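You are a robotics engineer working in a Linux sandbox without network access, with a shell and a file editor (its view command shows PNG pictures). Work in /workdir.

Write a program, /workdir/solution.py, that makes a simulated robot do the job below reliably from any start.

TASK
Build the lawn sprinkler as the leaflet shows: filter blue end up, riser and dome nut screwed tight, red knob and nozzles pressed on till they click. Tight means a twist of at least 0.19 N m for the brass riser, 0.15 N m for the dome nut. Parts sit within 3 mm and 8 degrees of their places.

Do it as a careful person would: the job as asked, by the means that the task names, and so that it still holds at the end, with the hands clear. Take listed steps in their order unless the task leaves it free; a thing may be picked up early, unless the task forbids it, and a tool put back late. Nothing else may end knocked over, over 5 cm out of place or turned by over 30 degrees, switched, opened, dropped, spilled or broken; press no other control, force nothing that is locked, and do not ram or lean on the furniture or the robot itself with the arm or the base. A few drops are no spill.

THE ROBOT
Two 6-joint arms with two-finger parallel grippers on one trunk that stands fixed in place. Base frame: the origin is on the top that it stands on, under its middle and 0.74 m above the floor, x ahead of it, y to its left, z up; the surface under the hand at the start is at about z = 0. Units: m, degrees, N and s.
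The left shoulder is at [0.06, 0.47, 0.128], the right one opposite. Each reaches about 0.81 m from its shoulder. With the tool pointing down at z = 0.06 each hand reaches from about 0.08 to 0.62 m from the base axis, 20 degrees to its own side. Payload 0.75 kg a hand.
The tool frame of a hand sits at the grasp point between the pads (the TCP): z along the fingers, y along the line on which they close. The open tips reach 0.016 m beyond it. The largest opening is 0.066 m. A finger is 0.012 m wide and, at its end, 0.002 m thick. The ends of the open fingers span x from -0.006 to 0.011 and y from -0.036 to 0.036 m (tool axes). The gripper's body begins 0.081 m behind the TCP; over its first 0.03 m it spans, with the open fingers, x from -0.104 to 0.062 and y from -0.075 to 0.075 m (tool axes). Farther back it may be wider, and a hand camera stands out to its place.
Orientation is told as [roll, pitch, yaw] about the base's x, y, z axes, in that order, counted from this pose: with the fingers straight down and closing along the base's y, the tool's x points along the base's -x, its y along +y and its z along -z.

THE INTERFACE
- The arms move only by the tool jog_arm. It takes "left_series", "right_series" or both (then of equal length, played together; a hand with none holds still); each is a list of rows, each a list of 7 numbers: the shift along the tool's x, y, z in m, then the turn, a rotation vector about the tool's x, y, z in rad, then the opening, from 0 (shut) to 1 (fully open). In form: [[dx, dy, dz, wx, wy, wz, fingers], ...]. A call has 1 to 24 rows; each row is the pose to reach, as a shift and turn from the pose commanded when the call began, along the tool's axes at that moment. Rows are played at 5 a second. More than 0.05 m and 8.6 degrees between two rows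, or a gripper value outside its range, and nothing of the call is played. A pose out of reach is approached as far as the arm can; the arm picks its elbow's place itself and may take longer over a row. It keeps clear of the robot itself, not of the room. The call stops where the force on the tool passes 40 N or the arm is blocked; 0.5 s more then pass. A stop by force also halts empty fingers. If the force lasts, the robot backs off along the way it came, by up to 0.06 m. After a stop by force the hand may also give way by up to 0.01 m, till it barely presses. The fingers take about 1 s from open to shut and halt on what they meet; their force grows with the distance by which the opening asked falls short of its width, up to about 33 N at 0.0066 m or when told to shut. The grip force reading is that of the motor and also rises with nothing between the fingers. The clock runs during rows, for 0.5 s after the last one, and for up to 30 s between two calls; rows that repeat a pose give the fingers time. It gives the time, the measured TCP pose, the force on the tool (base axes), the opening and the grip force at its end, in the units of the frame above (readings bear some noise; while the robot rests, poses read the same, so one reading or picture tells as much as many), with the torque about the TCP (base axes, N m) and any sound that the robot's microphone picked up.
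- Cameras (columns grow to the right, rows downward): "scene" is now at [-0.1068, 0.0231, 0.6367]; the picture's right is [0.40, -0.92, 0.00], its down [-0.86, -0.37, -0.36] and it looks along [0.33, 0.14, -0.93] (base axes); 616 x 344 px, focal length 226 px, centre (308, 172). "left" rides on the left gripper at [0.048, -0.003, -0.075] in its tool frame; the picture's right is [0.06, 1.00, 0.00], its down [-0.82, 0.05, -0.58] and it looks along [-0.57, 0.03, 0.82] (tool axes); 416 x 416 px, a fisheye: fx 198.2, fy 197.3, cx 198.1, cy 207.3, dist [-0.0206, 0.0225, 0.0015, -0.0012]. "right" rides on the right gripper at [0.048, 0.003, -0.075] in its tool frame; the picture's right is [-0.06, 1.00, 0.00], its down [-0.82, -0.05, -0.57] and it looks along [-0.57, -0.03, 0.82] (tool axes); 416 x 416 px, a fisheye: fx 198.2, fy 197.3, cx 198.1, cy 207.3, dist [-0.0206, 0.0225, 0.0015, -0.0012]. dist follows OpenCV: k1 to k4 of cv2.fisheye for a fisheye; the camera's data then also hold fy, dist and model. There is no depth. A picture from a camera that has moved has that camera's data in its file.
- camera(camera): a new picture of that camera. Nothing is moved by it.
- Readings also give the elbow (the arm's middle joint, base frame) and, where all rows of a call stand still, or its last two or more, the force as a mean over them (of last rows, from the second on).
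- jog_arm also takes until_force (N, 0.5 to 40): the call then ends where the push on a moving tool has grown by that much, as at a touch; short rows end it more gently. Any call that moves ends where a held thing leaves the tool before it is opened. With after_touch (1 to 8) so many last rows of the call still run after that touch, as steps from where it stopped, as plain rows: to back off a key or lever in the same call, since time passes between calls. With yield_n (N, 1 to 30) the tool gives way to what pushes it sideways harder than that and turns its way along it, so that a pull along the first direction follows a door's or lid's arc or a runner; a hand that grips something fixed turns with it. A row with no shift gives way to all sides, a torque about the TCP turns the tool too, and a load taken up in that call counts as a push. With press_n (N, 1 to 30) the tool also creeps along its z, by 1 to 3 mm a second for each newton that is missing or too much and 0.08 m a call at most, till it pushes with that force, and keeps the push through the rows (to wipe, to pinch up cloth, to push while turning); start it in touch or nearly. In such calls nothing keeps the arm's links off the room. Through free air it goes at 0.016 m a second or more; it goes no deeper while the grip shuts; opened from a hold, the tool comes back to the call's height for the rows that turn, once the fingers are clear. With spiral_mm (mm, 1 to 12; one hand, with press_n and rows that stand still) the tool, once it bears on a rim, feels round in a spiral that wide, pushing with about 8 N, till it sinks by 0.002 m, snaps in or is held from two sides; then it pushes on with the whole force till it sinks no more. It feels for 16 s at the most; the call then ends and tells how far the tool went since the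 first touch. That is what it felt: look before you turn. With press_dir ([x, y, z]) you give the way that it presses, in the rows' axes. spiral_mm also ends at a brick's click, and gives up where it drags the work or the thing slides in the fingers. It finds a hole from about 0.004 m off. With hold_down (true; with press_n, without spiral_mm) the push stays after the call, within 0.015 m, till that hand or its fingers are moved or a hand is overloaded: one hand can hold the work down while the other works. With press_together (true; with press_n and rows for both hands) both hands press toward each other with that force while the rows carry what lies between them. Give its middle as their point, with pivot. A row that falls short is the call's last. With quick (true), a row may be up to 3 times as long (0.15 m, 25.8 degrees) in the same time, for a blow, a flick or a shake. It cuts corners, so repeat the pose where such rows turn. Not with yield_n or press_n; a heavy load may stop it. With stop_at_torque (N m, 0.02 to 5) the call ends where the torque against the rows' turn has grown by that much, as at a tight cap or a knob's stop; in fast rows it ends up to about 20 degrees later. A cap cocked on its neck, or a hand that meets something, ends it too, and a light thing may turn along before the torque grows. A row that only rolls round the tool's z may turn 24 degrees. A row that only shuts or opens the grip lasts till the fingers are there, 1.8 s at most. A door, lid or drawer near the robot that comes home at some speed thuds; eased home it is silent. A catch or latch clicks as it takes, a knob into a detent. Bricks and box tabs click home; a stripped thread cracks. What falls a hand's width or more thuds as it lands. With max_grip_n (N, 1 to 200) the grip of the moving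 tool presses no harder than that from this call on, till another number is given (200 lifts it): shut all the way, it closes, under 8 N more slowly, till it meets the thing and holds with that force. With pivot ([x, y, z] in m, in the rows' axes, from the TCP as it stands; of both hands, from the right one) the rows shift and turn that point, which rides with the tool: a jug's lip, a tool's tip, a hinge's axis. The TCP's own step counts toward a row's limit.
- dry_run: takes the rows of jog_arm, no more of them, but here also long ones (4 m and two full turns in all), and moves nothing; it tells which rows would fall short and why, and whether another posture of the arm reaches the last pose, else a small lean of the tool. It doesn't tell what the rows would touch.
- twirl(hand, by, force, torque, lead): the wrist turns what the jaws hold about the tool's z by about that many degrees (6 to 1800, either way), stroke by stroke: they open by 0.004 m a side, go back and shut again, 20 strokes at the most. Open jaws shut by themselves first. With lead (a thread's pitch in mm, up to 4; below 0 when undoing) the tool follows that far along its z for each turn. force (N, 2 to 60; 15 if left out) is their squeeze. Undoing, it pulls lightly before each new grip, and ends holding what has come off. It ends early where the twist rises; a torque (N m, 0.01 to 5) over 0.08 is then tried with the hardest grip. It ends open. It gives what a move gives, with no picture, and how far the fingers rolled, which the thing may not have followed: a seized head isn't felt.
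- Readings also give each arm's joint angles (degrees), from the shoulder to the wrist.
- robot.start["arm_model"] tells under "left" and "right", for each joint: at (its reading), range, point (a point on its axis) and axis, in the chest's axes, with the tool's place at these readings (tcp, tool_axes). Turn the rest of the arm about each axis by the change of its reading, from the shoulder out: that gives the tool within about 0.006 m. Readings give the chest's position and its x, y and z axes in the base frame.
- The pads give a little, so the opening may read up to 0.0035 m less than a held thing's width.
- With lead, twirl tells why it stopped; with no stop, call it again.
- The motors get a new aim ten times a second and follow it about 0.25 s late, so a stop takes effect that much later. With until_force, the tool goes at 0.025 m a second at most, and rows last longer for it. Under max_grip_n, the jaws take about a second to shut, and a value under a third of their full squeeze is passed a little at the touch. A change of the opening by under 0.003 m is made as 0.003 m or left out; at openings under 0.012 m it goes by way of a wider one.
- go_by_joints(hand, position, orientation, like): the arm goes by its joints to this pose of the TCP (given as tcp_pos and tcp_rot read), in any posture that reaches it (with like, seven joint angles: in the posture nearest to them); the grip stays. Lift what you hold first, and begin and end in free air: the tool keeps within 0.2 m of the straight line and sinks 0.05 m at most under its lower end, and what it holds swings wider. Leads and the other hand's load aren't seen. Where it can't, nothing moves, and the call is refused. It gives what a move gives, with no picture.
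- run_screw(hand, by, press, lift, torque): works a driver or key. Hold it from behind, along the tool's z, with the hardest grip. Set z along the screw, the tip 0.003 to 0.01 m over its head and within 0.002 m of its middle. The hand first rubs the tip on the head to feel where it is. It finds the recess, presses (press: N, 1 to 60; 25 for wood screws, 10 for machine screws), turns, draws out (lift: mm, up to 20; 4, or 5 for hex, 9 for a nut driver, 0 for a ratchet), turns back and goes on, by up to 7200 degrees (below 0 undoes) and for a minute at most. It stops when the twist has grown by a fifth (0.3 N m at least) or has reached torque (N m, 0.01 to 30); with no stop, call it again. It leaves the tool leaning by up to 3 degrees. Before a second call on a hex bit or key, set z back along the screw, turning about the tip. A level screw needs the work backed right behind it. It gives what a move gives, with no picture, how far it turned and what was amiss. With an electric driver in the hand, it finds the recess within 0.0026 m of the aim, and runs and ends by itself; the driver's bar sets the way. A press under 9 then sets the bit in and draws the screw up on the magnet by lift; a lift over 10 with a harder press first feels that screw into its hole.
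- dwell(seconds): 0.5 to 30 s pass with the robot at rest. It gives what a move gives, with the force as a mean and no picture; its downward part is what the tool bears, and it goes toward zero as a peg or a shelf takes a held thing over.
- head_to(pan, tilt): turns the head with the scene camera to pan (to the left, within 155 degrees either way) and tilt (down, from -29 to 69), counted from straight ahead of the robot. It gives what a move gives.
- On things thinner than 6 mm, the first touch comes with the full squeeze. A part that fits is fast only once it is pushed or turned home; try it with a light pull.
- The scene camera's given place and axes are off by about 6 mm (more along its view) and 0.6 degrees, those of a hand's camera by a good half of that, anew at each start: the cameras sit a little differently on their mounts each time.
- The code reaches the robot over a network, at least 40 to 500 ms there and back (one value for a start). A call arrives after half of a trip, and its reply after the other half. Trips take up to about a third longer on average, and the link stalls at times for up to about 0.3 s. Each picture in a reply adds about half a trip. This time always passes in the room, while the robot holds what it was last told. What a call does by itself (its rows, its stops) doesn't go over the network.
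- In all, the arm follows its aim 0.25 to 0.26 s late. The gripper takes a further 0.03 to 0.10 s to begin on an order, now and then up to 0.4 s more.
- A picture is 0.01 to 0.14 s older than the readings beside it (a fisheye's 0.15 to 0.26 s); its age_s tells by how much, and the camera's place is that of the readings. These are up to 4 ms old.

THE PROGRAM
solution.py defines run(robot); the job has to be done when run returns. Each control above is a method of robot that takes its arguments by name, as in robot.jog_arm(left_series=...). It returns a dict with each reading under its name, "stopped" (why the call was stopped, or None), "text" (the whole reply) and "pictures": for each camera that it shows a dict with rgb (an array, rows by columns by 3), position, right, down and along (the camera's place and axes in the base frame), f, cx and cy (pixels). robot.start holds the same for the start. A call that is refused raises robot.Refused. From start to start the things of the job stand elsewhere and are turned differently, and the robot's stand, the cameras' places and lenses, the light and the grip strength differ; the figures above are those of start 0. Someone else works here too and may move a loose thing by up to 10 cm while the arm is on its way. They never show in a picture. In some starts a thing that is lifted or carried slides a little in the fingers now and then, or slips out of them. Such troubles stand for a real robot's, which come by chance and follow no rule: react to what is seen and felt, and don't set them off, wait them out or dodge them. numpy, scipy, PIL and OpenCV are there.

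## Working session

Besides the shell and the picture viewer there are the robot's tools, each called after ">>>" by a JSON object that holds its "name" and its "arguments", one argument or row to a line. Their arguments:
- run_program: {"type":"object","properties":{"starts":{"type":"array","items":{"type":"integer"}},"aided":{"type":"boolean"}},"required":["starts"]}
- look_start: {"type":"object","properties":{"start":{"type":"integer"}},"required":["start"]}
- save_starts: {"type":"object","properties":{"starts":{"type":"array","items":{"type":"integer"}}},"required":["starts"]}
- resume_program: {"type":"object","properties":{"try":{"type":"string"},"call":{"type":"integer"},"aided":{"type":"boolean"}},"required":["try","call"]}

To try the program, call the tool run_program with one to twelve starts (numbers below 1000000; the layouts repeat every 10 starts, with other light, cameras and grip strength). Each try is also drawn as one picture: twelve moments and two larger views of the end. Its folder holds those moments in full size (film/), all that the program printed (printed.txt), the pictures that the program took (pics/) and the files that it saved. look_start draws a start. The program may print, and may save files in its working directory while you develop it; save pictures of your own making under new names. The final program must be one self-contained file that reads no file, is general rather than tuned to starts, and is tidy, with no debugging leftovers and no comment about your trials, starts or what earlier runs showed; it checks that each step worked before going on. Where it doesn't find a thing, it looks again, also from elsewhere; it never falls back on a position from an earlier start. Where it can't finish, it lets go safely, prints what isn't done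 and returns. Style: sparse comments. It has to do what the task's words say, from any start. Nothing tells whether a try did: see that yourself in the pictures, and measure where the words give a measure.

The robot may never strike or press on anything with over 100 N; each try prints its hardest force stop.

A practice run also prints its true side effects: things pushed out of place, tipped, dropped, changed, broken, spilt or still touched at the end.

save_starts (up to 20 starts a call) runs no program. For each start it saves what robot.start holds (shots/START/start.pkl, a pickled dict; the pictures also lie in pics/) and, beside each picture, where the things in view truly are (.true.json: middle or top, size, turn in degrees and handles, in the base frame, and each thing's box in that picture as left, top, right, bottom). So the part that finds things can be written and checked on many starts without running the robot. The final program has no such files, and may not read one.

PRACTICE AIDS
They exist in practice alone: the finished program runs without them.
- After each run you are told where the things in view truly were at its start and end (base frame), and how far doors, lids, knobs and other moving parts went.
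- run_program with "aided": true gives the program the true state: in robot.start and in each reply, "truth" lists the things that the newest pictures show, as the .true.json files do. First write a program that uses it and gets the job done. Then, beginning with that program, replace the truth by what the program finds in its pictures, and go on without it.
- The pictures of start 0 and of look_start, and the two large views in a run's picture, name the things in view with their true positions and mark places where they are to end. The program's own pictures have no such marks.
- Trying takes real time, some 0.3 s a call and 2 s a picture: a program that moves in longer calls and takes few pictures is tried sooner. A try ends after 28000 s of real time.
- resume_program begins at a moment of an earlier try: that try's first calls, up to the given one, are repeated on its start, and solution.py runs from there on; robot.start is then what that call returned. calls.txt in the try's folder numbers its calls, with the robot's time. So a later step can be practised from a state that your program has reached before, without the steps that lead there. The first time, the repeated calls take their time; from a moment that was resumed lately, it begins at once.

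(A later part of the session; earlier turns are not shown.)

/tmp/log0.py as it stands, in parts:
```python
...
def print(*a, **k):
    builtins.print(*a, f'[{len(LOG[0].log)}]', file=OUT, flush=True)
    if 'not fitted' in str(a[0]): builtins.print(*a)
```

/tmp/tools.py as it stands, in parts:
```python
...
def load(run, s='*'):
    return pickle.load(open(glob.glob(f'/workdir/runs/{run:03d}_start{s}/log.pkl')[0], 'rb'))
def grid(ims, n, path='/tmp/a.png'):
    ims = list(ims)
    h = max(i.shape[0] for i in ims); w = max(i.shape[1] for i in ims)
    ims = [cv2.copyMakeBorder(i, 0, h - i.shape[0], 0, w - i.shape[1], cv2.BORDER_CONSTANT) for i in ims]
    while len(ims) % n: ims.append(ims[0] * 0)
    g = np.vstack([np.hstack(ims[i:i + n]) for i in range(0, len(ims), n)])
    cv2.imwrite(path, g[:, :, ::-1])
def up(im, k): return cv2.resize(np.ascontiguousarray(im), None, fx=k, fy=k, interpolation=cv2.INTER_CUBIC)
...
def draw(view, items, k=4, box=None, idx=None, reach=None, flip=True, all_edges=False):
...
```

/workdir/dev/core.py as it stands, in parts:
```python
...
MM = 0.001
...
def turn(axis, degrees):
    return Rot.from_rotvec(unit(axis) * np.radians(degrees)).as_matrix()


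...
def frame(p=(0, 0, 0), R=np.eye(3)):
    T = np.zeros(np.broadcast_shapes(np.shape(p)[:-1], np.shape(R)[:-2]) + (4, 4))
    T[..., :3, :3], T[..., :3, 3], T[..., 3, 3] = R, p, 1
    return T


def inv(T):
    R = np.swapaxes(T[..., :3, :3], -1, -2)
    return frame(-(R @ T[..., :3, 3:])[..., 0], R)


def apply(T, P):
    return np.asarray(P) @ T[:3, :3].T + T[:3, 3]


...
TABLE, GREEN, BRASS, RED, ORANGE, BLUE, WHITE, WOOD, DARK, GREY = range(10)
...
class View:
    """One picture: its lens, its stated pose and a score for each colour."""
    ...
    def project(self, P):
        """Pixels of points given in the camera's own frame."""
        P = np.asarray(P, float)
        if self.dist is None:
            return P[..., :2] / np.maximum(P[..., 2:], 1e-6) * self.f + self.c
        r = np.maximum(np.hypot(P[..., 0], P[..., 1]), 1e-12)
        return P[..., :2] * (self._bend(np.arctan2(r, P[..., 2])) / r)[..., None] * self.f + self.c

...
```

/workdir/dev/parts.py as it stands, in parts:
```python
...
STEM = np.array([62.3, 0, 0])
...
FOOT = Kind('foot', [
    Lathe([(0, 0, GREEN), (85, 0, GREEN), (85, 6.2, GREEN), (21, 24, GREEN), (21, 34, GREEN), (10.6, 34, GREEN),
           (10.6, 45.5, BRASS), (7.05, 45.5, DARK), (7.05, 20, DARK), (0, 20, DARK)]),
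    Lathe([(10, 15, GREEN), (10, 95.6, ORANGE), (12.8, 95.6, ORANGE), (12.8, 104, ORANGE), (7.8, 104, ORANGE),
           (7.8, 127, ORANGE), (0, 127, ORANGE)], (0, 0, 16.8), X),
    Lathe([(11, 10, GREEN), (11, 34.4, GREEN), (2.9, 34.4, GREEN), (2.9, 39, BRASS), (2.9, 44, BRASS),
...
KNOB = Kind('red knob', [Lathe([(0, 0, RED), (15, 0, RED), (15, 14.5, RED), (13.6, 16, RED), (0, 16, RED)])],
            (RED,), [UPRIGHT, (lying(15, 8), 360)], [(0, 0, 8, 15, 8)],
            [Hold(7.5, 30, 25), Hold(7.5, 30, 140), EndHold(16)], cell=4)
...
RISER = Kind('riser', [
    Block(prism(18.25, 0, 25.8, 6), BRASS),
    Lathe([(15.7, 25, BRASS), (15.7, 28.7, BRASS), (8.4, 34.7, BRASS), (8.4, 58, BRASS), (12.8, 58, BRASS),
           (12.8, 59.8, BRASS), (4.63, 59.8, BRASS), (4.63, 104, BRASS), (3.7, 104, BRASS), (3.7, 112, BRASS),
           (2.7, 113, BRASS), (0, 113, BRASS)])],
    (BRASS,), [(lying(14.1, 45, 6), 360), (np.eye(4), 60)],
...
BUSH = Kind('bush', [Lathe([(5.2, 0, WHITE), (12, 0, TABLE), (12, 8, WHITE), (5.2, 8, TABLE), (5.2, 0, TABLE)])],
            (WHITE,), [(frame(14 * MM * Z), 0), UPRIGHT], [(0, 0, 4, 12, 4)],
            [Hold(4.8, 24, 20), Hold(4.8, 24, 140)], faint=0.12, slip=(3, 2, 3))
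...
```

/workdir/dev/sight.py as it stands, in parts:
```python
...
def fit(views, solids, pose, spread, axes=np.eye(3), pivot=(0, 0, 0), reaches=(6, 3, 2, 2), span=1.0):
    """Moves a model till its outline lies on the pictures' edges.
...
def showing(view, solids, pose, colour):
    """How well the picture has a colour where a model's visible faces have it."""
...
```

View /tmp/a.png

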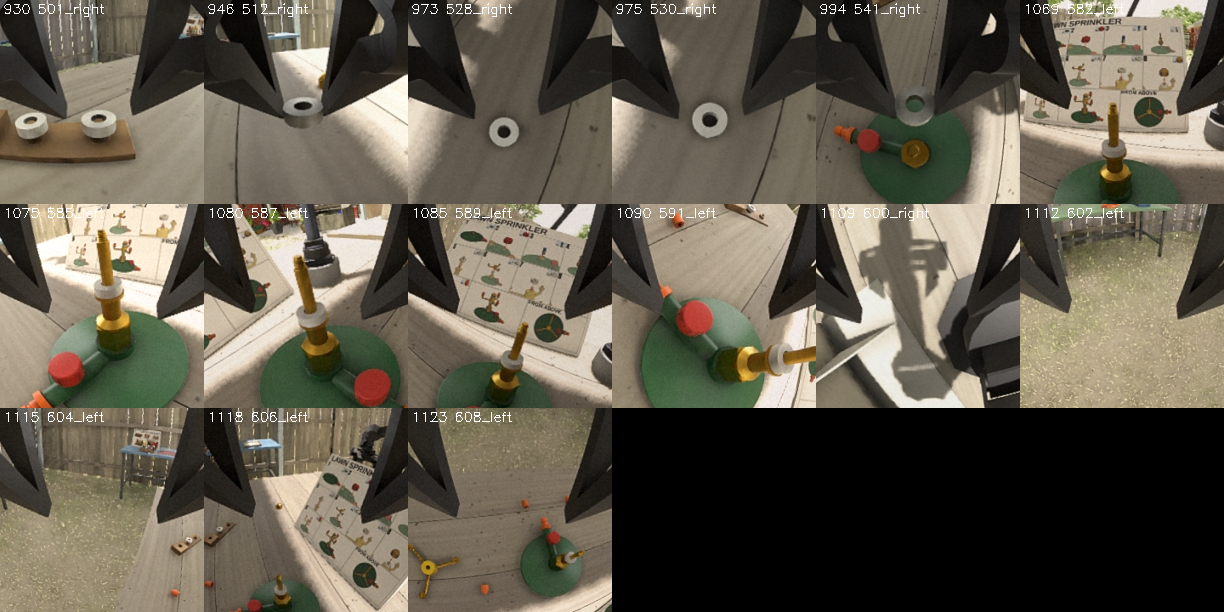

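```bash
cd /workdir/dev; cat core.py | sed -n 60,353p
```

```text
def angle(a, b):
    return float(np.degrees(np.arccos(np.clip(unit(a) @ unit(b), -1, 1))))


def align(a, b):
    n = np.cross(a, b)
    if np.linalg.norm(n) < 1e-9:
        return np.eye(3) if np.dot(a, b) > 0 else turn(np.cross(a, [0.3, 0.5, 0.81]), 180)
    return turn(n, angle(a, b))


def heading(degrees):
    return np.array([np.cos(np.radians(degrees)), np.sin(np.radians(degrees)), 0.0 * degrees])


def bearing(v):
    return float(np.degrees(np.arctan2(v[1], v[0])))


# ---------------------------------------------------------------- pictures

TABLE, GREEN, BRASS, RED, ORANGE, BLUE, WHITE, WOOD, DARK, GREY = range(10)


def ramp(v, lo, hi):
    return np.clip((v - lo) / (hi - lo), 0, 1)


class View:
    """One picture: its lens, its stated pose and a score for each colour."""

    def __init__(self, pic):
        self.pose = frame(pic['position'], Rot.from_matrix(np.column_stack(
            [pic['right'], pic['down'], pic['along']])).as_matrix())
        self.f = np.array([pic['f'], pic.get('fy', pic['f'])], float)
        self.c = np.array([pic['cx'], pic['cy']], float) - 0.5
        self.dist = np.array(pic['dist'], float) if pic.get('model') == 'fisheye' else None
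        self.rgb = np.asarray(pic['rgb'], np.float32)
        self.size = np.array(self.rgb.shape[1::-1])
        self.colour = self._scores(cv2.GaussianBlur(self.rgb, (0, 0), 0.6))
        self.free = np.ones(self.rgb.shape[:2], np.float32)
        self.clutter = []

    def hide(self, solids, pose, but=None):
        """Leaves out of any search what these solids cover, but for their faces of one colour."""
        px = np.stack(np.meshgrid(*[np.arange(n // 2) * 2 + 0.5 for n in self.size]), -1)
        depth, colour, _ = cast([(solids, inv(self.pose) @ pose)], self.rays(px).reshape(-1, 3))
        hit = np.isfinite(depth) & (colour != but)
        cover = cv2.dilate(hit.reshape(px.shape[:2]).astype(np.float32), np.ones((3, 3)))
        self.free *= 1 - cv2.resize(cover, tuple(self.size))

    @staticmethod
    def _scores(rgb):
        r, g, b = np.moveaxis(0.65 * np.log((rgb + 8) / (285 - rgb)), 2, 0)
        top = rgb.max(2)
        sample = np.stack([r - g, g - b], -1)[(rgb.min(2) > 55) & (top < 245)][::5]
        neutral = np.array([0.09, 0.19])
        for reach in (0.25, 0.18, 0.1, 0.1):
            near = np.linalg.norm(sample - neutral, axis=1) < reach
            if near.sum() > 50:
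                neutral = np.median(sample[near], axis=0)
        rg, gb = r - g - neutral[0], g - b - neutral[1]
        hue, sat = np.degrees(np.arctan2(gb, rg)), np.hypot(rg, gb)
        s = np.zeros(rgb.shape[:2] + (10,), np.float32)
        s[..., GREEN] = ramp(-rg, 0.08, 0.3) * ramp(gb, -0.2, -0.05)
        s[..., BLUE] = ramp(-gb, 0.18, 0.45) * ramp(-rg, 0.02, 0.2)
        s[..., BRASS] = ramp(gb, 0.17, 0.55) * ramp(hue, 46, 58) * ramp(-hue, -108, -96)
        s[..., RED] = ramp(rg, 0.25, 0.7) * ramp(-hue, -15, -6) * ramp(hue, -50, -30)
        s[..., ORANGE] = ramp(rg, 0.18, 0.55) * ramp(hue, 4, 13) * ramp(-hue, -52, -40)
        s[..., WOOD] = (ramp(sat, 0.07, 0.18) * ramp(0.5 * ramp(top, 215, 255) - sat, -0.7, -0.45)
                        * ramp(hue, 15, 30) * ramp(-hue, -80, -62))
        s[..., [BRASS, RED, ORANGE, WOOD]] *= ramp(1 - rgb.min(2) / (top + 1), 0.13, 0.25)[..., None]
        plain = ramp(-sat, -0.36, -0.16)
        lit = top[(top > 60) & (sat < 0.2)]
        level = top / (np.median(lit) if len(lit) else 150)
        s[..., DARK] = ramp(-level, -0.55, -0.35) * ramp(-sat, -0.55, -0.3)
        bleach = np.clip(-(rg * neutral[0] + gb * neutral[1]) / (neutral @ neutral + 1e-6), 0, 1)
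        pale = ramp(-np.hypot(rg + bleach * neutral[0], gb + bleach * neutral[1]), -0.36, -0.16)
        s[..., WHITE] = pale * np.maximum(0.5 + 1.5 * np.log(level + 0.01), 0)
        s[..., TABLE] = plain * (1 - s[..., DARK])
        # The filter's mesh is as plain as the table, and shows only by being lighter, darker or bluer than it.
        odd = np.log((rgb + 8) / (cv2.medianBlur(rgb.astype(np.uint8), 41) + 8.0))
        s[..., GREY] = np.maximum(ramp(np.abs(odd.mean(2) + 0.06), 0.14, 0.36),
                                  ramp(odd[..., 2] - odd[..., 0], 0.05, 0.2))
        return s

    def project(self, P):
        """Pixels of points given in the camera's own frame."""
        P = np.asarray(P, float)
        if self.dist is None:
            return P[..., :2] / np.maximum(P[..., 2:], 1e-6) * self.f + self.c
        r = np.maximum(np.hypot(P[..., 0], P[..., 1]), 1e-12)
        return P[..., :2] * (self._bend(np.arctan2(r, P[..., 2])) / r)[..., None] * self.f + self.c

    def _bend(self, t):
        k, u = self.dist, t * t
        return t * (1 + u * (k[0] + u * (k[1] + u * (k[2] + u * k[3]))))

    def rays(self, px):
        q = (np.asarray(px, float) - self.c) / self.f
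        if self.dist is None:
            return unit(np.concatenate([q, np.ones_like(q[..., :1])], -1))
        r = np.maximum(np.linalg.norm(q, axis=-1), 1e-12)
        t = np.minimum(r, 1.6)
        for _ in range(5):
            t = t * np.minimum(r, 1.6) / self._bend(t)
        return np.concatenate([q * (np.sin(t) / r)[..., None], np.cos(t)[..., None]], -1)

    def inside(self, px, margin=3):
        ok = np.all((px > margin) & (px < self.size - 1 - margin), -1)
        if self.dist is not None:
            ok &= np.linalg.norm(px - self.c, axis=-1) < 205 - margin
        return ok

    def sample(self, image, px):
        px = np.asarray(px, np.float32)
        x0 = np.clip(np.floor(px[..., 0]).astype(int), 0, self.size[0] - 2)
        y0 = np.clip(np.floor(px[..., 1]).astype(int), 0, self.size[1] - 2)
        a, b = np.clip(px[..., 0] - x0, 0, 1), np.clip(px[..., 1] - y0, 0, 1)
        if image.ndim == 3:
            a, b = a[..., None], b[..., None]
        return ((image[y0, x0] * (1 - a) + image[y0, x0 + 1] * a) * (1 - b)
                + (image[y0 + 1, x0] * (1 - a) + image[y0 + 1, x0 + 1] * a) * b)


# ---------------------------------------------------------------- solids

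class Lathe:
    """A solid of revolution; the profile lists (radius, height, colour of the next face) in mm."""

    def __init__(self, profile, at=(0, 0, 0), axis=Z, traced=True):
        self.T = frame(np.array(at, float) * MM, align(Z, axis))
        p = np.array([q[:2] for q in profile], float) * MM
        self.r0, self.z0, self.r1, self.z1 = p[:-1, 0], p[:-1, 1], p[1:, 0], p[1:, 1]
        self.colours = np.array([q[2] for q in profile[:-1]])
        self.rims = p[p[:, 0] > 0]
        self.traced = traced
        self.centre = np.array([0, 0, (p[:, 1].min() + p[:, 1].max()) / 2])
        self.reach = np.hypot(p[:, 0], p[:, 1] - self.centre[2]).max()

    def cast(self, o, d):
        dz = np.where(np.abs(d[:, 2:]) < 1e-9, 1e-9, d[:, 2:])
        flat = np.abs(self.z1 - self.z0) < 1e-7
        k = (self.r1 - self.r0) / np.where(flat, 1, self.z1 - self.z0)
        ro = self.r0 + k * (o[2] - self.z0)
        dd, od, oo = (d[:, :2] ** 2).sum(1, keepdims=True), d[:, :2] @ o[:2, None], o[:2] @ o[:2]
        a, b, c = dd - (k * dz) ** 2, od - ro * k * dz, oo - ro ** 2
        a = np.where(np.abs(a) < 1e-12, 1e-12, a)
        disc = b * b - a * c
        root = np.sqrt(np.maximum(disc, 0))
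        best = np.full(a.shape, np.inf)
        for t in ((-b - root) / a, (-b + root) / a):
            z = o[2] + t * dz
            ok = ~flat & (disc > 0) & (t > 0) & ((z - self.z0) * (z - self.z1) <= 0)
            best = np.where(ok, np.minimum(best, t), best)
        t = (self.z0 - o[2]) / dz
        r = np.sqrt(np.maximum(oo + 2 * t * od + t * t * dd, 0))
        best = np.where(flat & (t > 0) & ((r - self.r0) * (r - self.r1) <= 0), t, best)
        face = best.argmin(1)
        return best.min(1), self.colours[face]

    def contour(self, o, spacing):
        P, D = [], []
        for r, z in self.rims:
            a = np.linspace(0, 2 * np.pi, int(np.clip(2 * np.pi * r / spacing, 16, 150)), endpoint=False)
            P.append(np.column_stack([r * np.cos(a), r * np.sin(a), np.full(len(a), z)]))
            D.append(np.column_stack([-np.sin(a), np.cos(a), 0 * a]))
        for r0, z0, r1, z1 in zip(self.r0, self.z0, self.r1, self.z1):
            if abs(z1 - z0) < 1e-7:
                continue
            c = (r0 + (r1 - r0) / (z1 - z0) * (o[2] - z0)) / max(np.hypot(o[0], o[1]), 1e-9)
            if abs(c) >= 1:
                continue
            n = int(max(1, round(np.hypot(r1 - r0, z1 - z0) / spacing)))
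            s = (np.arange(n)[:, None] + 0.5) / n
            for a in np.arctan2(o[1], o[0]) + np.arccos(c) * np.array([1, -1]):
                e = np.array([np.cos(a), np.sin(a), 0])
                p0, p1 = r0 * e + z0 * Z, r1 * e + z1 * Z
                P.append(p0 + s * (p1 - p0))
                D.append(np.tile(unit(p1 - p0), (n, 1)))
        return np.vstack(P), np.vstack(D)


class Block:
    """A convex solid spanned by its corners, in mm."""

    def __init__(self, corners, colour, traced=True):
        pts = np.array(corners, float) * MM
        hull = ConvexHull(pts)
        self.T, self.colour, self.traced = np.eye(4), colour, traced
        self.planes = np.unique(hull.equations.round(7), axis=0)
        self.centre = pts.mean(0)
        self.reach = np.linalg.norm(pts - self.centre, axis=1).max()
        self.edges = []
        for i, (face, others) in enumerate(zip(hull.simplices, hull.neighbors)):
            for k, j in enumerate(others):
                if j > i and hull.equations[i, :3] @ hull.equations[j, :3] < 0.9999:
                    self.edges.append(pts[np.delete(face, k)])

    def cast(self, o, d):
        slope = d @ self.planes[:, :3].T
        t = -(self.planes[:, :3] @ o + self.planes[:, 3]) / np.where(np.abs(slope) < 1e-12, 1e-12, slope)
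        enter = np.where(slope < 0, t, -np.inf).max(1)
        leave = np.where(slope >= 0, t, np.inf).min(1)
        return np.where((enter < leave) & (enter > 0), enter, np.inf), np.full(len(d), self.colour)

    def contour(self, o, spacing):
        P, D = [], []
        for a, b in self.edges:
            n = int(np.clip(np.linalg.norm(b - a) / spacing, 1, 60))
            P.append(a + (np.arange(n)[:, None] + 0.5) / n * (b - a))
            D.append(np.tile(unit(b - a), (n, 1)))
        return np.vstack(P), np.vstack(D)


def cast(items, rays):
    """Depth, colour and item met by each ray; items are (solids, pose in the camera's frame)."""
    depth, colour, owner = np.full(len(rays), np.inf), np.full(len(rays), TABLE), np.full(len(rays), -1)
    for i, (solids, T) in enumerate(items):
        for solid in solids:
            A = T @ solid.T
            c = apply(A, solid.centre)
            near = np.flatnonzero(c @ c - np.maximum(rays @ c, 0) ** 2 < solid.reach ** 2)
            if len(near):
                t, col = solid.cast(inv(A)[:3, 3], rays[near] @ A[:3, :3])
                hit = t < depth[near]
                depth[near[hit]], colour[near[hit]], owner[near[hit]] = t[hit], col[hit], i
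    return depth, colour, owner


def outline(view, items, index, step=2.0):
    """Points of one item where the picture should change colour: place, normal and both colours."""
    solids, T = items[index]
    P, D = [], []
    for solid in solids:
        if solid.traced:
            A = T @ solid.T
            far = np.linalg.norm(apply(A, solid.centre))
            p, d = solid.contour(inv(A)[:3, 3], step * far / view.f[0])
            P.append(apply(A, p))
            D.append(d @ A[:3, :3].T)
    P, D = np.vstack(P), np.vstack(D)
    px = view.project(P)
    normal = unit(view.project(P + D * 1e-4) - px)[:, ::-1] * [1, -1]
    keep = view.inside(px) & (P[:, 2] > 0.005)
    P, px, normal = P[keep], px[keep], normal[keep]
    n = len(P)
    depth, colour, owner = (v.reshape(2, n) for v in cast(
        items, view.rays(np.vstack([px - 0.08 * normal, px + 0.08 * normal]))))
    far = np.linalg.norm(P, axis=1)
    keep = ((colour[0] != colour[1]) & ~np.isin(colour, (TABLE, GREY)).all(0)
            & (np.abs(depth.min(0) - far) < 0.025 * far) & (owner[depth.argmin(0), np.arange(n)] == index))
    P, px, normal, colour = P[keep], px[keep], normal[keep], colour[:, keep]
    wider = cast(items, view.rays(np.vstack([px - 1.8 * normal, px + 1.8 * normal])))[1].reshape(2, -1)
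    keep = (wider == colour).all(0)
    return P[keep], px[keep], normal[keep], colour[:, keep]


def find_edges(view, px, normal, colour, reach):
    """Offset along each normal to the best matching edge, and how good the match is."""
    pad = 4
    s = np.arange(-2 * reach - pad, 2 * reach + pad + 1) * 0.5
    line = px[:, None] + s[None, :, None] * normal[:, None]
    rgb = view.sample(view.rgb, line)
    scores = view.sample(view.colour, line)
    row = np.arange(len(px))
    a, b = scores[row, :, colour[0]], scores[row, :, colour[1]]
    n = len(s) - 2 * pad

    def at(v, k):
        return v[:, pad + k:pad + k + n]

    def before(v):
        return (at(v, -4) + at(v, -3)) / 2

    def after(v):
        return (at(v, 4) + at(v, 3)) / 2

    drop, rise = np.clip(before(a) - after(a), 0, 1), np.clip(after(b) - before(b), 0, 1)
    vague = np.isin(colour, (TABLE, GREY))
    match = np.where(vague[:1].T, rise * (0.4 + 0.6 * before(a)),
                     np.where(vague[1:].T, drop * (0.4 + 0.6 * after(b)), np.sqrt(drop * rise)))
    hidden = np.maximum(before(scores[..., DARK]), after(scores[..., DARK]))
    match *= np.where((colour == DARK).any(0)[:, None], 1, 1 - 0.9 * hidden)
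    slope = np.linalg.norm(at(rgb, 1) - at(rgb, -1), axis=2)
    merit = match * np.sqrt(slope) * (1 - 0.3 * (s[pad:-pad] / reach) ** 2)
    k = merit.argmax(1)
    window = rgb[row[:, None], k[:, None] + np.arange(2 * pad + 1)]
    lo, hi = window[:, :2].mean(1), window[:, -2:].mean(1)
    mix = np.einsum('nkc,nc->nk', window - lo[:, None], hi - lo) / (((hi - lo) ** 2).sum(1)[:, None] + 1e-6)
    offset = s[pad + k] - 0.5 * (np.clip(mix[:, 1:-1], -0.1, 1.1) - 0.5).sum(1)
    return offset, match[row, k]
```

```bash
cd /workdir/dev; cat sight.py; cat ../runs/057_start142/pics/582_left.json | tr -d ' \n' | cut -c1-700
```

```text
# ---------------------------------------------------------------- finding and measuring

def spread_out(points, spots, ground=None):
    """Points of a thing for each of many (x, y, heading) places."""
    a = np.radians(spots[:, 2:])
    c, s = np.cos(a), np.sin(a)
    P = np.stack([spots[:, :1] + c * points[:, 0] - s * points[:, 1],
                  spots[:, 1:2] + s * points[:, 0] + c * points[:, 1], points[:, 2] + 0 * a], -1)
    return P + ground(P.mean(1))[:, None, None] * Z if ground else P


def tint(views, points, colour, past_dark=True):
    """Mean score of a colour over each row of points, and the share of them that was in sight."""
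    total = seen = share = 0
    for view in views:
        P = apply(inv(view.pose), points)
        px = view.project(P)
        weight = view.inside(px) * (P[..., 2] > 0.01) * view.sample(view.free, px)
        score = view.sample(view.colour[..., colour], px)
        if past_dark:
            weight = weight * np.maximum(score, 1 - view.sample(view.colour[..., DARK], px))
        total, seen = total + (weight * score).sum(-1), seen + weight.sum(-1)
        share = np.maximum(share, weight.mean(-1))
    return total / np.maximum(seen, 1e-6), share


def likeness(views, marks, spots, ground=None):
    total = 0
    for k, (colour, inner, outer) in enumerate(marks):
        inside, share = tint(views, spread_out(inner, spots, ground), colour)
        outside = tint(views, spread_out(outer, spots, ground), colour)[0]
        total = total + (inside - outside) * ramp(share, 0.15, 0.8) * (0.25 if k else 1)
    return total / (0.75 + 0.25 * len(marks))


def climb(score, spot, steps, rounds=4):
    moves = np.array(np.meshgrid(*[(0, -1, 1) if s else (0,) for s in steps])).reshape(3, -1).T * steps
    for _ in range(rounds):
        values = score(spot + moves)
        spot, moves = spot + moves[values.argmax()], moves * 0.62
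    return values.max(), spot


def place_of(spot):
    return frame([spot[0], spot[1], 0], turn(Z, spot[2]))


def in_parts(function, rows):
    return np.concatenate([function(part) for part in np.array_split(rows, len(rows) // 4000 + 1)])


def scan(views, kind, centre, radius, allowed=None, count=4, ground=None):
    """Likely poses of a kind of thing on the table around a point, as (score, pose), best first."""
    found = []
    for stance in kind.stances:
        line = np.arange(-radius, radius, stance.cell)
        spots = np.stack(np.meshgrid(centre[0] + line, centre[1] + line, [0.0]), -1).reshape(-1, 3)
        spots = spots[np.linalg.norm(spots[:, :2] - centre[:2], axis=1) <= radius]
        colour = stance.marks[0][0]
        hint = in_parts(lambda part: tint(views, spread_out(stance.core, part, ground), colour, False)[0], spots)
        spots = spots[np.argsort(-hint)[:min(1500, (hint > 0.15).sum())]]
        if allowed and len(spots):
            spots = spots[allowed(spots * [1, 1, 0])]
        if not len(spots):
            continue
        step = 15 if kind.bulk[:, 3].max() + np.ptp(kind.bulk[:, :3]) > 0.05 else 30
        spots = np.vstack([spots + [0, 0, a] for a in np.arange(0, max(stance.period, 1), step)])
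        score = partial(likeness, views, stance.marks, ground=ground)
        values = in_parts(score, spots)
        for _ in range(count):
            k = values.argmax()
            if values[k] < 0.1:
                break
            value, spot = climb(score, spots[k], np.array([stance.cell, stance.cell, step * bool(stance.period)]) / 2)
            found.append((value, place_of(spot) @ stance.pose))
            values[np.linalg.norm(spots[:, :2] - spots[k, :2], axis=1) < 0.015] = 0
    return sorted(found, key=lambda f: -f[0])


def find_leaflet(view):
    """Score and pose of the leaflet, found by its green drawings."""
    a = np.radians(np.arange(0, 360, 45))

    def rings(grow, add):
        u = DRAWINGS[:, :1] + (DRAWINGS[:, 2:3] * grow + add) * np.cos(a)
        v = DRAWINGS[:, 1:2] + (DRAWINGS[:, 3:] * grow + add) * np.sin(a)
        return np.stack([0.1015 - v * 0.5, u - 0.003, v * 0.866], -1).reshape(-1, 3)

    inner, outer = rings(0.6, 0), rings(1, 0.012)
    score = partial(likeness, [view], [(GREEN, inner, outer)])
    spots, yaws = [np.zeros((0, 3))], np.arange(0, 360, 4.0)
    _, _, stats, middles = cv2.connectedComponentsWithStats((view.colour[..., GREEN] > 0.5).astype(np.uint8))
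    blobs = [k for k in np.argsort(-stats[:, 4])[1:16] if stats[k, 4] > 8]
    for ray in view.rays(middles[blobs]) @ view.pose[:3, :3].T:
        for mark in inner.reshape(-1, len(a), 3).mean(1)[[0, 2, 6, 7]]:
            if ray[2] < -0.2:
                p = view.pose[:3, 3] + ray * (mark[2] - view.pose[2, 3]) / ray[2]
                spots.append(np.column_stack([(p - about('z', yaws) @ mark)[:, :2], yaws]))
    spots = np.vstack(spots)
    facing = ((view.pose[:2, 3] - spots[:, :2]) * heading(spots[:, 2])[:2].T).sum(1) > -0.35
    spots = spots[facing & (np.linalg.norm(spots[:, :2] - [0.15, 0], axis=1) < 0.75)]
    if not len(spots):
        return 0.0, None
    value, spot = max((climb(score, s, np.array([0.008, 0.008, 2]), 6) for s in spots[np.argsort(-score(spots))[:8]]),
                      key=lambda f: f[0])
    return value, place_of(spot)


Fit = namedtuple('Fit', 'pose quality count information')


def fit(views, solids, pose, spread, axes=np.eye(3), pivot=(0, 0, 0), reaches=(6, 3, 2, 2), span=1.0):
    """Moves a model till its outline lies on the pictures' edges.

    `spread` tells how far it may be off along and about `axes`, in mm and degrees.
    Only what lies within `span` of the pivot counts."""
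    centre = apply(pose, pivot)
    prior = 1 / np.maximum(np.r_[np.array(spread[:3]) * MM, np.radians(spread[3:])], 1e-6) ** 2
    x, now = np.zeros(6), pose
    for reach in reaches:
        J, offset, match = [], [], []
        for view in views:
            P, px, normal, colour = outline(view, [(solids, inv(view.pose) @ now)] + view.clutter, 0)
            near = np.linalg.norm(apply(view.pose, P) - apply(now, pivot), axis=1) < span
            P, px, normal, colour = P[near], px[near], normal[near], colour[:, near]
            if len(P):
                o, m = find_edges(view, px, normal, colour, reach)
                g = np.stack([((view.project(P + 1e-5 * e) - px) * normal).sum(1) / 1e-5
                              for e in axes.T @ view.pose[:3, :3]], 1)
                lever = (apply(view.pose, P) - apply(now, pivot)) @ axes
                J.append(np.hstack([g, np.cross(lever, g)]))
                offset.append(o)
                match.append(m)
        if sum(map(len, J)) < 6:
            return Fit(pose, 0.0, 0, np.zeros((6, 6)))
        J, offset, match = np.vstack(J), np.concatenate(offset), np.concatenate(match)
        trust = ramp(match, 0.08, 0.4) * min(1, 40 * len(views) / len(J)) / 0.35 ** 2
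        step = np.zeros(6)
        for k in range(8):
            weight = trust / (1 + ((J @ step - offset) / max(0.45, reach / (1.5 + k))) ** 2)
            H = J.T @ (J * weight[:, None])
            step = np.linalg.solve(H + np.diag(prior), J.T @ (weight * offset) - prior * x)
        x = x + step
        R = Rot.from_rotvec(axes @ x[3:]).as_matrix()
        now = frame(centre + axes @ x[:3] + R @ (pose[:3, 3] - centre), R @ pose[:3, :3])
    good = (match > 0.1) / (1 + ((J @ step - offset) / 1.0) ** 4)
    return Fit(now, float(good.mean()), len(J), H)


def showing(view, solids, pose, colour):
    """How well the picture has a colour where a model's visible faces have it."""
    T = inv(view.pose) @ pose
    corners = view.project(np.vstack([apply(T @ s.T, s.contour(inv(T @ s.T)[:3, 3], 0.02)[0]) for s in solids]))
    low, high = np.clip(corners.min(0), 0, view.size - 1), np.clip(corners.max(0), 0, view.size - 1)
    lines = [np.arange(a, b, max(0.5, (b - a) / 120)) for a, b in zip(low, high)]
    px = np.stack(np.meshgrid(*lines), -1).reshape(-1, 2)
    px = px[view.inside(px)]
    _, colours, owner = cast([(solids, T)] + view.clutter, view.rays(px))
    px = px[(owner == 0) & (colours == colour)]
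    return float(view.sample(view.colour[..., colour], px).mean()) if len(px) > 4 else 0.0
{"position":[0.3343,0.1327,0.2091],"right":[0.9274,-0.3718,-0.04],"down":[-0.051,-0.2317,0.9714],"along":[-0.3705,-0.8989,-0.2339],"f":198.2,"cx":198.1,"cy":207.3,"fy":197.3,"dist":[-0.0206,0.0225,0.0015,-0.0012],"model":"fisheye","age_s":0.218}
```

```bash
cd /workdir/dev; export PYTHONPATH=$PYTHONPATH:.; cat > b1.py <<'E'
from tools import *
import sys
d = '/workdir/runs/057_start142/pics/'
ims = []
for name in sys.argv[1:]:
    pic = json.load(open(d + name + '.json')); pic['rgb'] = cv2.imread(d + name + '.png')[:, :, ::-1]
    v = View(pic)
    riser = frame([0.280, 0.007, 0.034]); foot = frame([0.280, 0.007, 0], turn(Z, 43))
    solids = list(FOOT.solids)
    for s in map(copy, RISER.solids): s.T = frame(0.034 * Z) @ s.T; solids.append(s)
    for s in map(copy, KNOB.solids): s.T = frame((STEM + 36 * Z) * MM) @ s.T; solids.append(s)
    f = fit([v], solids, foot, (15, 15, 15, 4, 4, 8), reaches=(20, 14, 8, 5, 3, 2, 2))
    v.pose = foot @ inv(f.pose) @ v.pose
    v.clutter = [(solids, inv(v.pose) @ foot)]
    seat = frame([0.280, 0.007, 0.094])
    g = fit([v], BUSH.solids, seat, (0.7, 0.7, 3, 1, 1, 10), reaches=(4, 3, 2, 2))
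    print(name, 'foot q', round(f.quality, 2), 'bush q', round(g.quality, 2), g.count, 'shown', round(showing(v, BUSH.solids, g.pose, WHITE), 2), (g.pose - seat)[:3, 3] / MM)
    c = v.project(apply(inv(v.pose), seat[:3, 3])).astype(int)
    box = (c[0] - 30, c[1] - 30, c[0] + 30, c[1] + 30)
    ims.append(draw(v, [(BUSH.solids, inv(v.pose) @ g.pose)] + v.clutter, 5, box, [0], 2))
    ims.append(up(np.repeat((v.colour[box[1]:box[3], box[0]:box[2], WHITE:WHITE + 1] * 200).clip(0, 255).astype(np.uint8), 3, 2), 5)[::-1, ::-1])
grid(ims, 4)
E
python3 b1.py 582_left 589_left 585_left 587_left; grep -n "BUSH" parts.py
```

```text
582_left foot q 0.68 bush q 0.34 44 shown 0.2 [ 0.37 -0.19 -0.31]
589_left foot q 0.48 bush q 0.47 57 shown 0.31 [-0.   -0.24  3.68]
585_left foot q 0.77 bush q 0.5 74 shown 0.66 [0.53 0.06 0.81]
587_left foot q 0.7 bush q 0.26 58 shown 0.36 [ 0.07 -0.47 -0.45]
171:BUSH = Kind('bush', [Lathe([(5.2, 0, WHITE), (12, 0, TABLE), (12, 8, WHITE), (5.2, 8, TABLE), (5.2, 0, TABLE)])],
```

View /tmp/a.png

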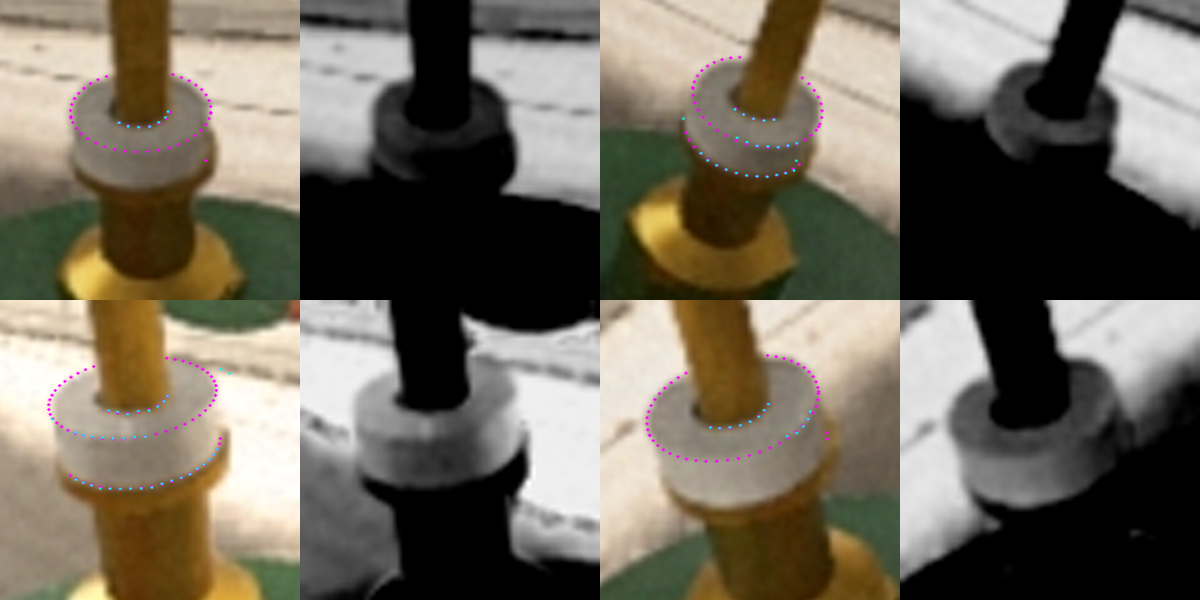

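```bash
cd /workdir/dev; export PYTHONPATH=$PYTHONPATH:.; sed -n '/^def view_at/,$p' tools.py | head -40; sed -n 95,220p parts.py
```

```text
def view_at(L, arms, i):
    """The hand view of log entry i (a camera call)."""
    a = arms[L[i][1]['camera']]
    a.link.reading = next(r for n, kw, r in L[i::-1] if n not in ('note', 'camera'))
    a.link.picture = lambda c: View(L[i][2]['pictures'][c])
    v = a.look(); v.tool = a.pose; v.gap = a.gap
    return v
def crop(view, point, half, k, items=None, reach=None):
    c = view.project(apply(inv(view.pose), point)).round().astype(int)
    c = np.clip(c, half, 416 - half)
    return draw(view, items or [], k, (c[0] - half, c[1] - half, c[0] + half, c[1] + half), idx=[0] if items else [], reach=reach)
def world(L, name):
    st = state(L, name); arms = list(arms_of(L, st).values())
    for a in arms: a.link.reading = L[0][2]
    room = Room(arms); room.leaflet = st['leaflet']
    for d in st['things']:
        t = Thing(KINDS[d['kind']], d['pose']); vars(t).update({k: v for k, v in d.items() if k != 'kind'}); room.things.append(t)
    for t in room.things: t.base = None if t.base is None else room.things[t.base]
    return room, Job(arms[0].link, room, Scout(arms[0].link, room))
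    `flips` are the turns that hardly change its outline, `details` solids too small to be seen but in the fingers.
    Once it has been handled, it is looked for as its `fallen` kind. `wobble` is how far it may tilt where it lies."""

    wobble = 0.01

    def __init__(self, name, solids, colours, rests, bulk, holds=(None,), squeeze=200, cell=3.0, faint=0.45,
                 slip=(4, 4, 10), proper=None, flips=(), details=()):
        self.name, self.solids, self.colours, self.rests, self.cell = name, solids, colours, rests, cell
        self.bulk, self.final, self.holds, self.squeeze = np.array(bulk, float) * MM, holds[0], holds[1:], squeeze
        self.faint, self.slip, self.proper, self.fallen, self.flips = faint, slip, proper or self, self, flips
        self.close_up = [*solids, *details]
        self.stops = [np.eye(4)] + [pose for pose, _ in rests if abs(pose[2, 2]) < 0.5]
        self.middle = Z * ((self.bulk[:, 2] + self.bulk[:, 4]).max() / 2)

    @cached_property
    def stances(self):
        return [Stance(self.solids, self.colours, pose, period, self.cell) for pose, period in self.rests]

    def doubles(self, pose):
        return [pose @ flip for flip in self.flips]

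    def play(self, pose):
        """How far it may be tilted about either level axis, in degrees."""
        return [0.01 if pose[2, 2] > 0.9 else self.wobble] * 2


class Tumbler(Kind):
    """A round thing that may lie at any tilt, and whose colour does not tell which way it points."""

    wobble = 15

    def doubles(self, pose):
        middle = apply(pose, self.middle)
        return [frame(middle, turn(Z, a)) @ shifted(pose, -middle) for a in range(45, 360, 45)]


def prism(radius, z0, z1, sides):
    return [radius * heading(360 * (k + 0.5) / sides) + z * Z for k in range(sides) for z in (z0, z1)]


def box(xs, ys, zs):
    return [(x, y, z) for x in xs for y in ys for z in zs]


UPRIGHT = (np.eye(4), 0)
STEM = np.array([62.3, 0, 0])
BARBS = [68 * heading(a) for a in (0, 120, 240)]

FOOT = Kind('foot', [
    Lathe([(0, 0, GREEN), (85, 0, GREEN), (85, 6.2, GREEN), (21, 24, GREEN), (21, 34, GREEN), (10.6, 34, GREEN),
           (10.6, 45.5, BRASS), (7.05, 45.5, DARK), (7.05, 20, DARK), (0, 20, DARK)]),
    Lathe([(10, 15, GREEN), (10, 95.6, ORANGE), (12.8, 95.6, ORANGE), (12.8, 104, ORANGE), (7.8, 104, ORANGE),
           (7.8, 127, ORANGE), (0, 127, ORANGE)], (0, 0, 16.8), X),
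    Lathe([(11, 10, GREEN), (11, 34.4, GREEN), (2.9, 34.4, GREEN), (2.9, 39, BRASS), (2.9, 44, BRASS),
           (0, 44, BRASS)], STEM)],
    (GREEN, ORANGE), [(np.eye(4), 360)],
    [(0, 0, 3, 85, 3), (0, 0, 30, 21, 4), (0, 0, 40, 11, 6), (62, 0, 28, 11, 6.5), (62, 0, 39, 3, 5)]
    + [(x, 0, 17, 10.5, 10) for x in (28, 42, 76, 88)] + [(x, 0, 17, 13, 13) for x in (101, 116)],
    [Hold(41, 21, 45)], cell=7)
KNOB = Kind('red knob', [Lathe([(0, 0, RED), (15, 0, RED), (15, 14.5, RED), (13.6, 16, RED), (0, 16, RED)])],
            (RED,), [UPRIGHT, (lying(15, 8), 360)], [(0, 0, 8, 15, 8)],
            [Hold(7.5, 30, 25), Hold(7.5, 30, 140), EndHold(16)], cell=4)
FILTER = Kind('filter', [Lathe([(0, 0, GREY), (5, 0, GREY), (6.2, 3, GREY), (6.2, 24, BLUE), (6.4, 24, BLUE),
                                (6.4, 36, BLUE), (0, 36, BLUE)])],
              (BLUE, GREY), [UPRIGHT, (lying(6.4, 30), 360)], [(0, 0, z, 6.4, 4.5) for z in (4.5, 13.5, 22.5, 31.5)],
              [Hold(31.5, 13, 25), Hold(30.5, 13, 140), EndHold(36)], squeeze=14, slip=(3, 2, 2))
RISER = Kind('riser', [
    Block(prism(18.25, 0, 25.8, 6), BRASS),
    Lathe([(15.7, 25, BRASS), (15.7, 28.7, BRASS), (8.4, 34.7, BRASS), (8.4, 58, BRASS), (12.8, 58, BRASS),
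           (12.8, 59.8, BRASS), (4.63, 59.8, BRASS), (4.63, 104, BRASS), (3.7, 104, BRASS), (3.7, 112, BRASS),
           (2.7, 113, BRASS), (0, 113, BRASS)])],
    (BRASS,), [(lying(14.1, 45, 6), 360), (np.eye(4), 60)],
    [(0, 0, 7, 17, 7), (0, 0, 22, 17, 8), (0, 0, 37, 8.5, 7), (0, 0, 51, 8.5, 7), (0, 0, 59, 12, 2)]
    + [(0, 0, z, 4.3, 5) for z in (67, 77, 87, 97, 108)],
    [Hold(22.5, 32, 0, range(30, 360, 60), True), Hold(18, 36, 140, range(0, 360, 30)),
     Hold(44, 17, 90, range(0, 360, 30), least=70, risk=1.5)], cell=4)
BUSH = Kind('bush', [Lathe([(5.2, 0, WHITE), (12, 0, TABLE), (12, 8, WHITE), (5.2, 8, TABLE), (5.2, 0, TABLE)])],
            (WHITE,), [(frame(14 * MM * Z), 0), UPRIGHT], [(0, 0, 4, 12, 4)],
            [Hold(4.8, 24, 20), Hold(4.8, 24, 140)], faint=0.12, slip=(3, 2, 3))
ROTOR = Kind('rotor', [Lathe([(0, 0, BRASS), (16, 0, BRASS), (16, 28, BRASS), (4.6, 28, DARK), (4.6, 1, DARK),
                              (0, 1, DARK)])]
             + [Lathe([(3.55, 10, BRASS), (3.55, 64, BRASS)], (0, 0, 5.8), b) for b in BARBS]
             + [Lathe([(0, 5, BRASS), (3.6, 5, BRASS), (3.6, 20, BRASS), (7.9, 20, BRASS), (7.9, 23.8, BRASS),
                       (3.05, 23.8, BRASS), (3.05, 31.6, BRASS), (0, 31.6, BRASS)], b) for b in BARBS],
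             (BRASS,), [(np.eye(4), 120)],
             [(0, 0, 14, 16, 14)] + [(*(f * b[:2]), z, r, h) for b in BARBS for f, z, r, h in (
                 (0.35, 6, 6, 3.5), (0.55, 6, 6, 3.5), (0.75, 6, 6, 3.5), (1, 13, 8, 11), (1, 28, 3, 4))],
             [Hold(19, 32, 25), Hold(19, 32, 55)], cell=4)
HUB = Hold(19, 32, 0, centred=True)
DOME = [(13.8, 11, BRASS), (13, 15.1, BRASS), (10.6, 18.7, BRASS), (6.9, 21.4, BRASS), (2.4, 22.8, BRASS),
        (0, 23, BRASS)]
# The nut's wall mirrors the table while it stands, so its outline is no exact guide then.
NUT = Kind('dome nut', [Lathe(DOME), Lathe([(0, 0, BRASS), (13.8, 0, BRASS), DOME[0]], traced=False)],
           (BRASS,), [UPRIGHT], [(0, 0, 7, 14.2, 7), (0, 0, 18, 11, 5)],
           [Hold(6.5, 28.4, 0, centred=True), Hold(6.5, 28.4, 55)], cell=4, slip=(1, 3, 1))
NUT.fallen = Tumbler(
    'dome nut', [Lathe([(0, 0, BRASS), (14, 0, BRASS), (14, 11, BRASS)] + DOME[1:])], (BRASS,),
    [UPRIGHT, (lying(13.9, 9.2), 360), (lying(13.9, 9.2, 55), 360)], [(0, 0, 11.5, 14.2, 11.5)],
    [NUT.final, Hold(6.5, 28.4, 140), EndHold(23)], cell=4, proper=NUT)
NOZZLE = Kind('nozzle', [Lathe([(0, 0, ORANGE), (7.9, 0, ORANGE), (7.9, 15, ORANGE), (4.8, 21, ORANGE),
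                                (0, 21, ORANGE)])],
              (ORANGE,), [(lying(8, 10), 360), UPRIGHT], [(0, 0, 5, 8, 5), (0, 0, 15.5, 8, 5.5)],
              [Hold(8.5, 16, 25), Hold(8.5, 16, 140), EndHold(21)], flips=[frame(21 * MM * Z, turn(X, 180))],
              details=[Lathe([(1.2, 21.02, DARK), (0, 21.02, DARK)])])
POSTS = [np.array([x, 0, 14]) for x in (2, 51.5)]
BOARD = Kind('board', [Block(box((-75, 75), (-22, 22), (0, 6)), WOOD), Block(box((-75, -31), (-22, 22), (0, 20)), WOOD)]
             + [Lathe([(5.5, 0, TABLE), (11.7, 0, TABLE), (11.7, 7.7, WHITE), (5.5, 7.7, WHITE)], p) for p in POSTS],
             (WOOD, WHITE), [(np.eye(4), 360)],
             [(x, y, 3, 13, 3) for x in range(-20, 70, 21) for y in (-11, 11)]
             + [(x, y, 10, 13, 10) for x in (-64, -42) for y in (-11, 11)] + [(p[0], 0, 10, 9, 7) for p in POSTS],
             cell=4, faint=0.35, flips=[frame(R=turn(Z, 180))])

# The leaflet leans on a stand that faces its own x; the ellipses are its green drawings.
EASEL = np.array([[0.098, 0.0], [-0.058, 0.268], [-0.098, 0.0]])
EASEL_HALF = 0.211
DRAWINGS = np.array([[-159, 222, 38, 19], [-72, 201, 28, 13], [45, 200, 40, 13], [144, 201, 22, 11],
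                     [-57, 114, 20, 9], [-159, 27, 18, 9], [-34, 31, 28, 13], [114, 50, 30, 33]]) * MM


def fingers(gap):
    h = gap / MM / 2
    blades = [[(x, s * (h + y), 16) for x in (-1.6, 8.2) for y in (0.2, 1.8)]
              + [(x, s * (h + y), -14) for x in (-12, 14.4) for y in (3.1, 15)] for s in (1, -1)]
    roots = [[(x, s * (h + y), -13.9) for x in (-12, 14.4) for y in (3.1, 15)]
             + [(x, s * (h + y), -55) for x in (-27, 28) for y in (5, 32)] for s in (1, -1)]
    return [Block(b, DARK) for b in blades] + [Block(b, DARK, False) for b in roots]
```

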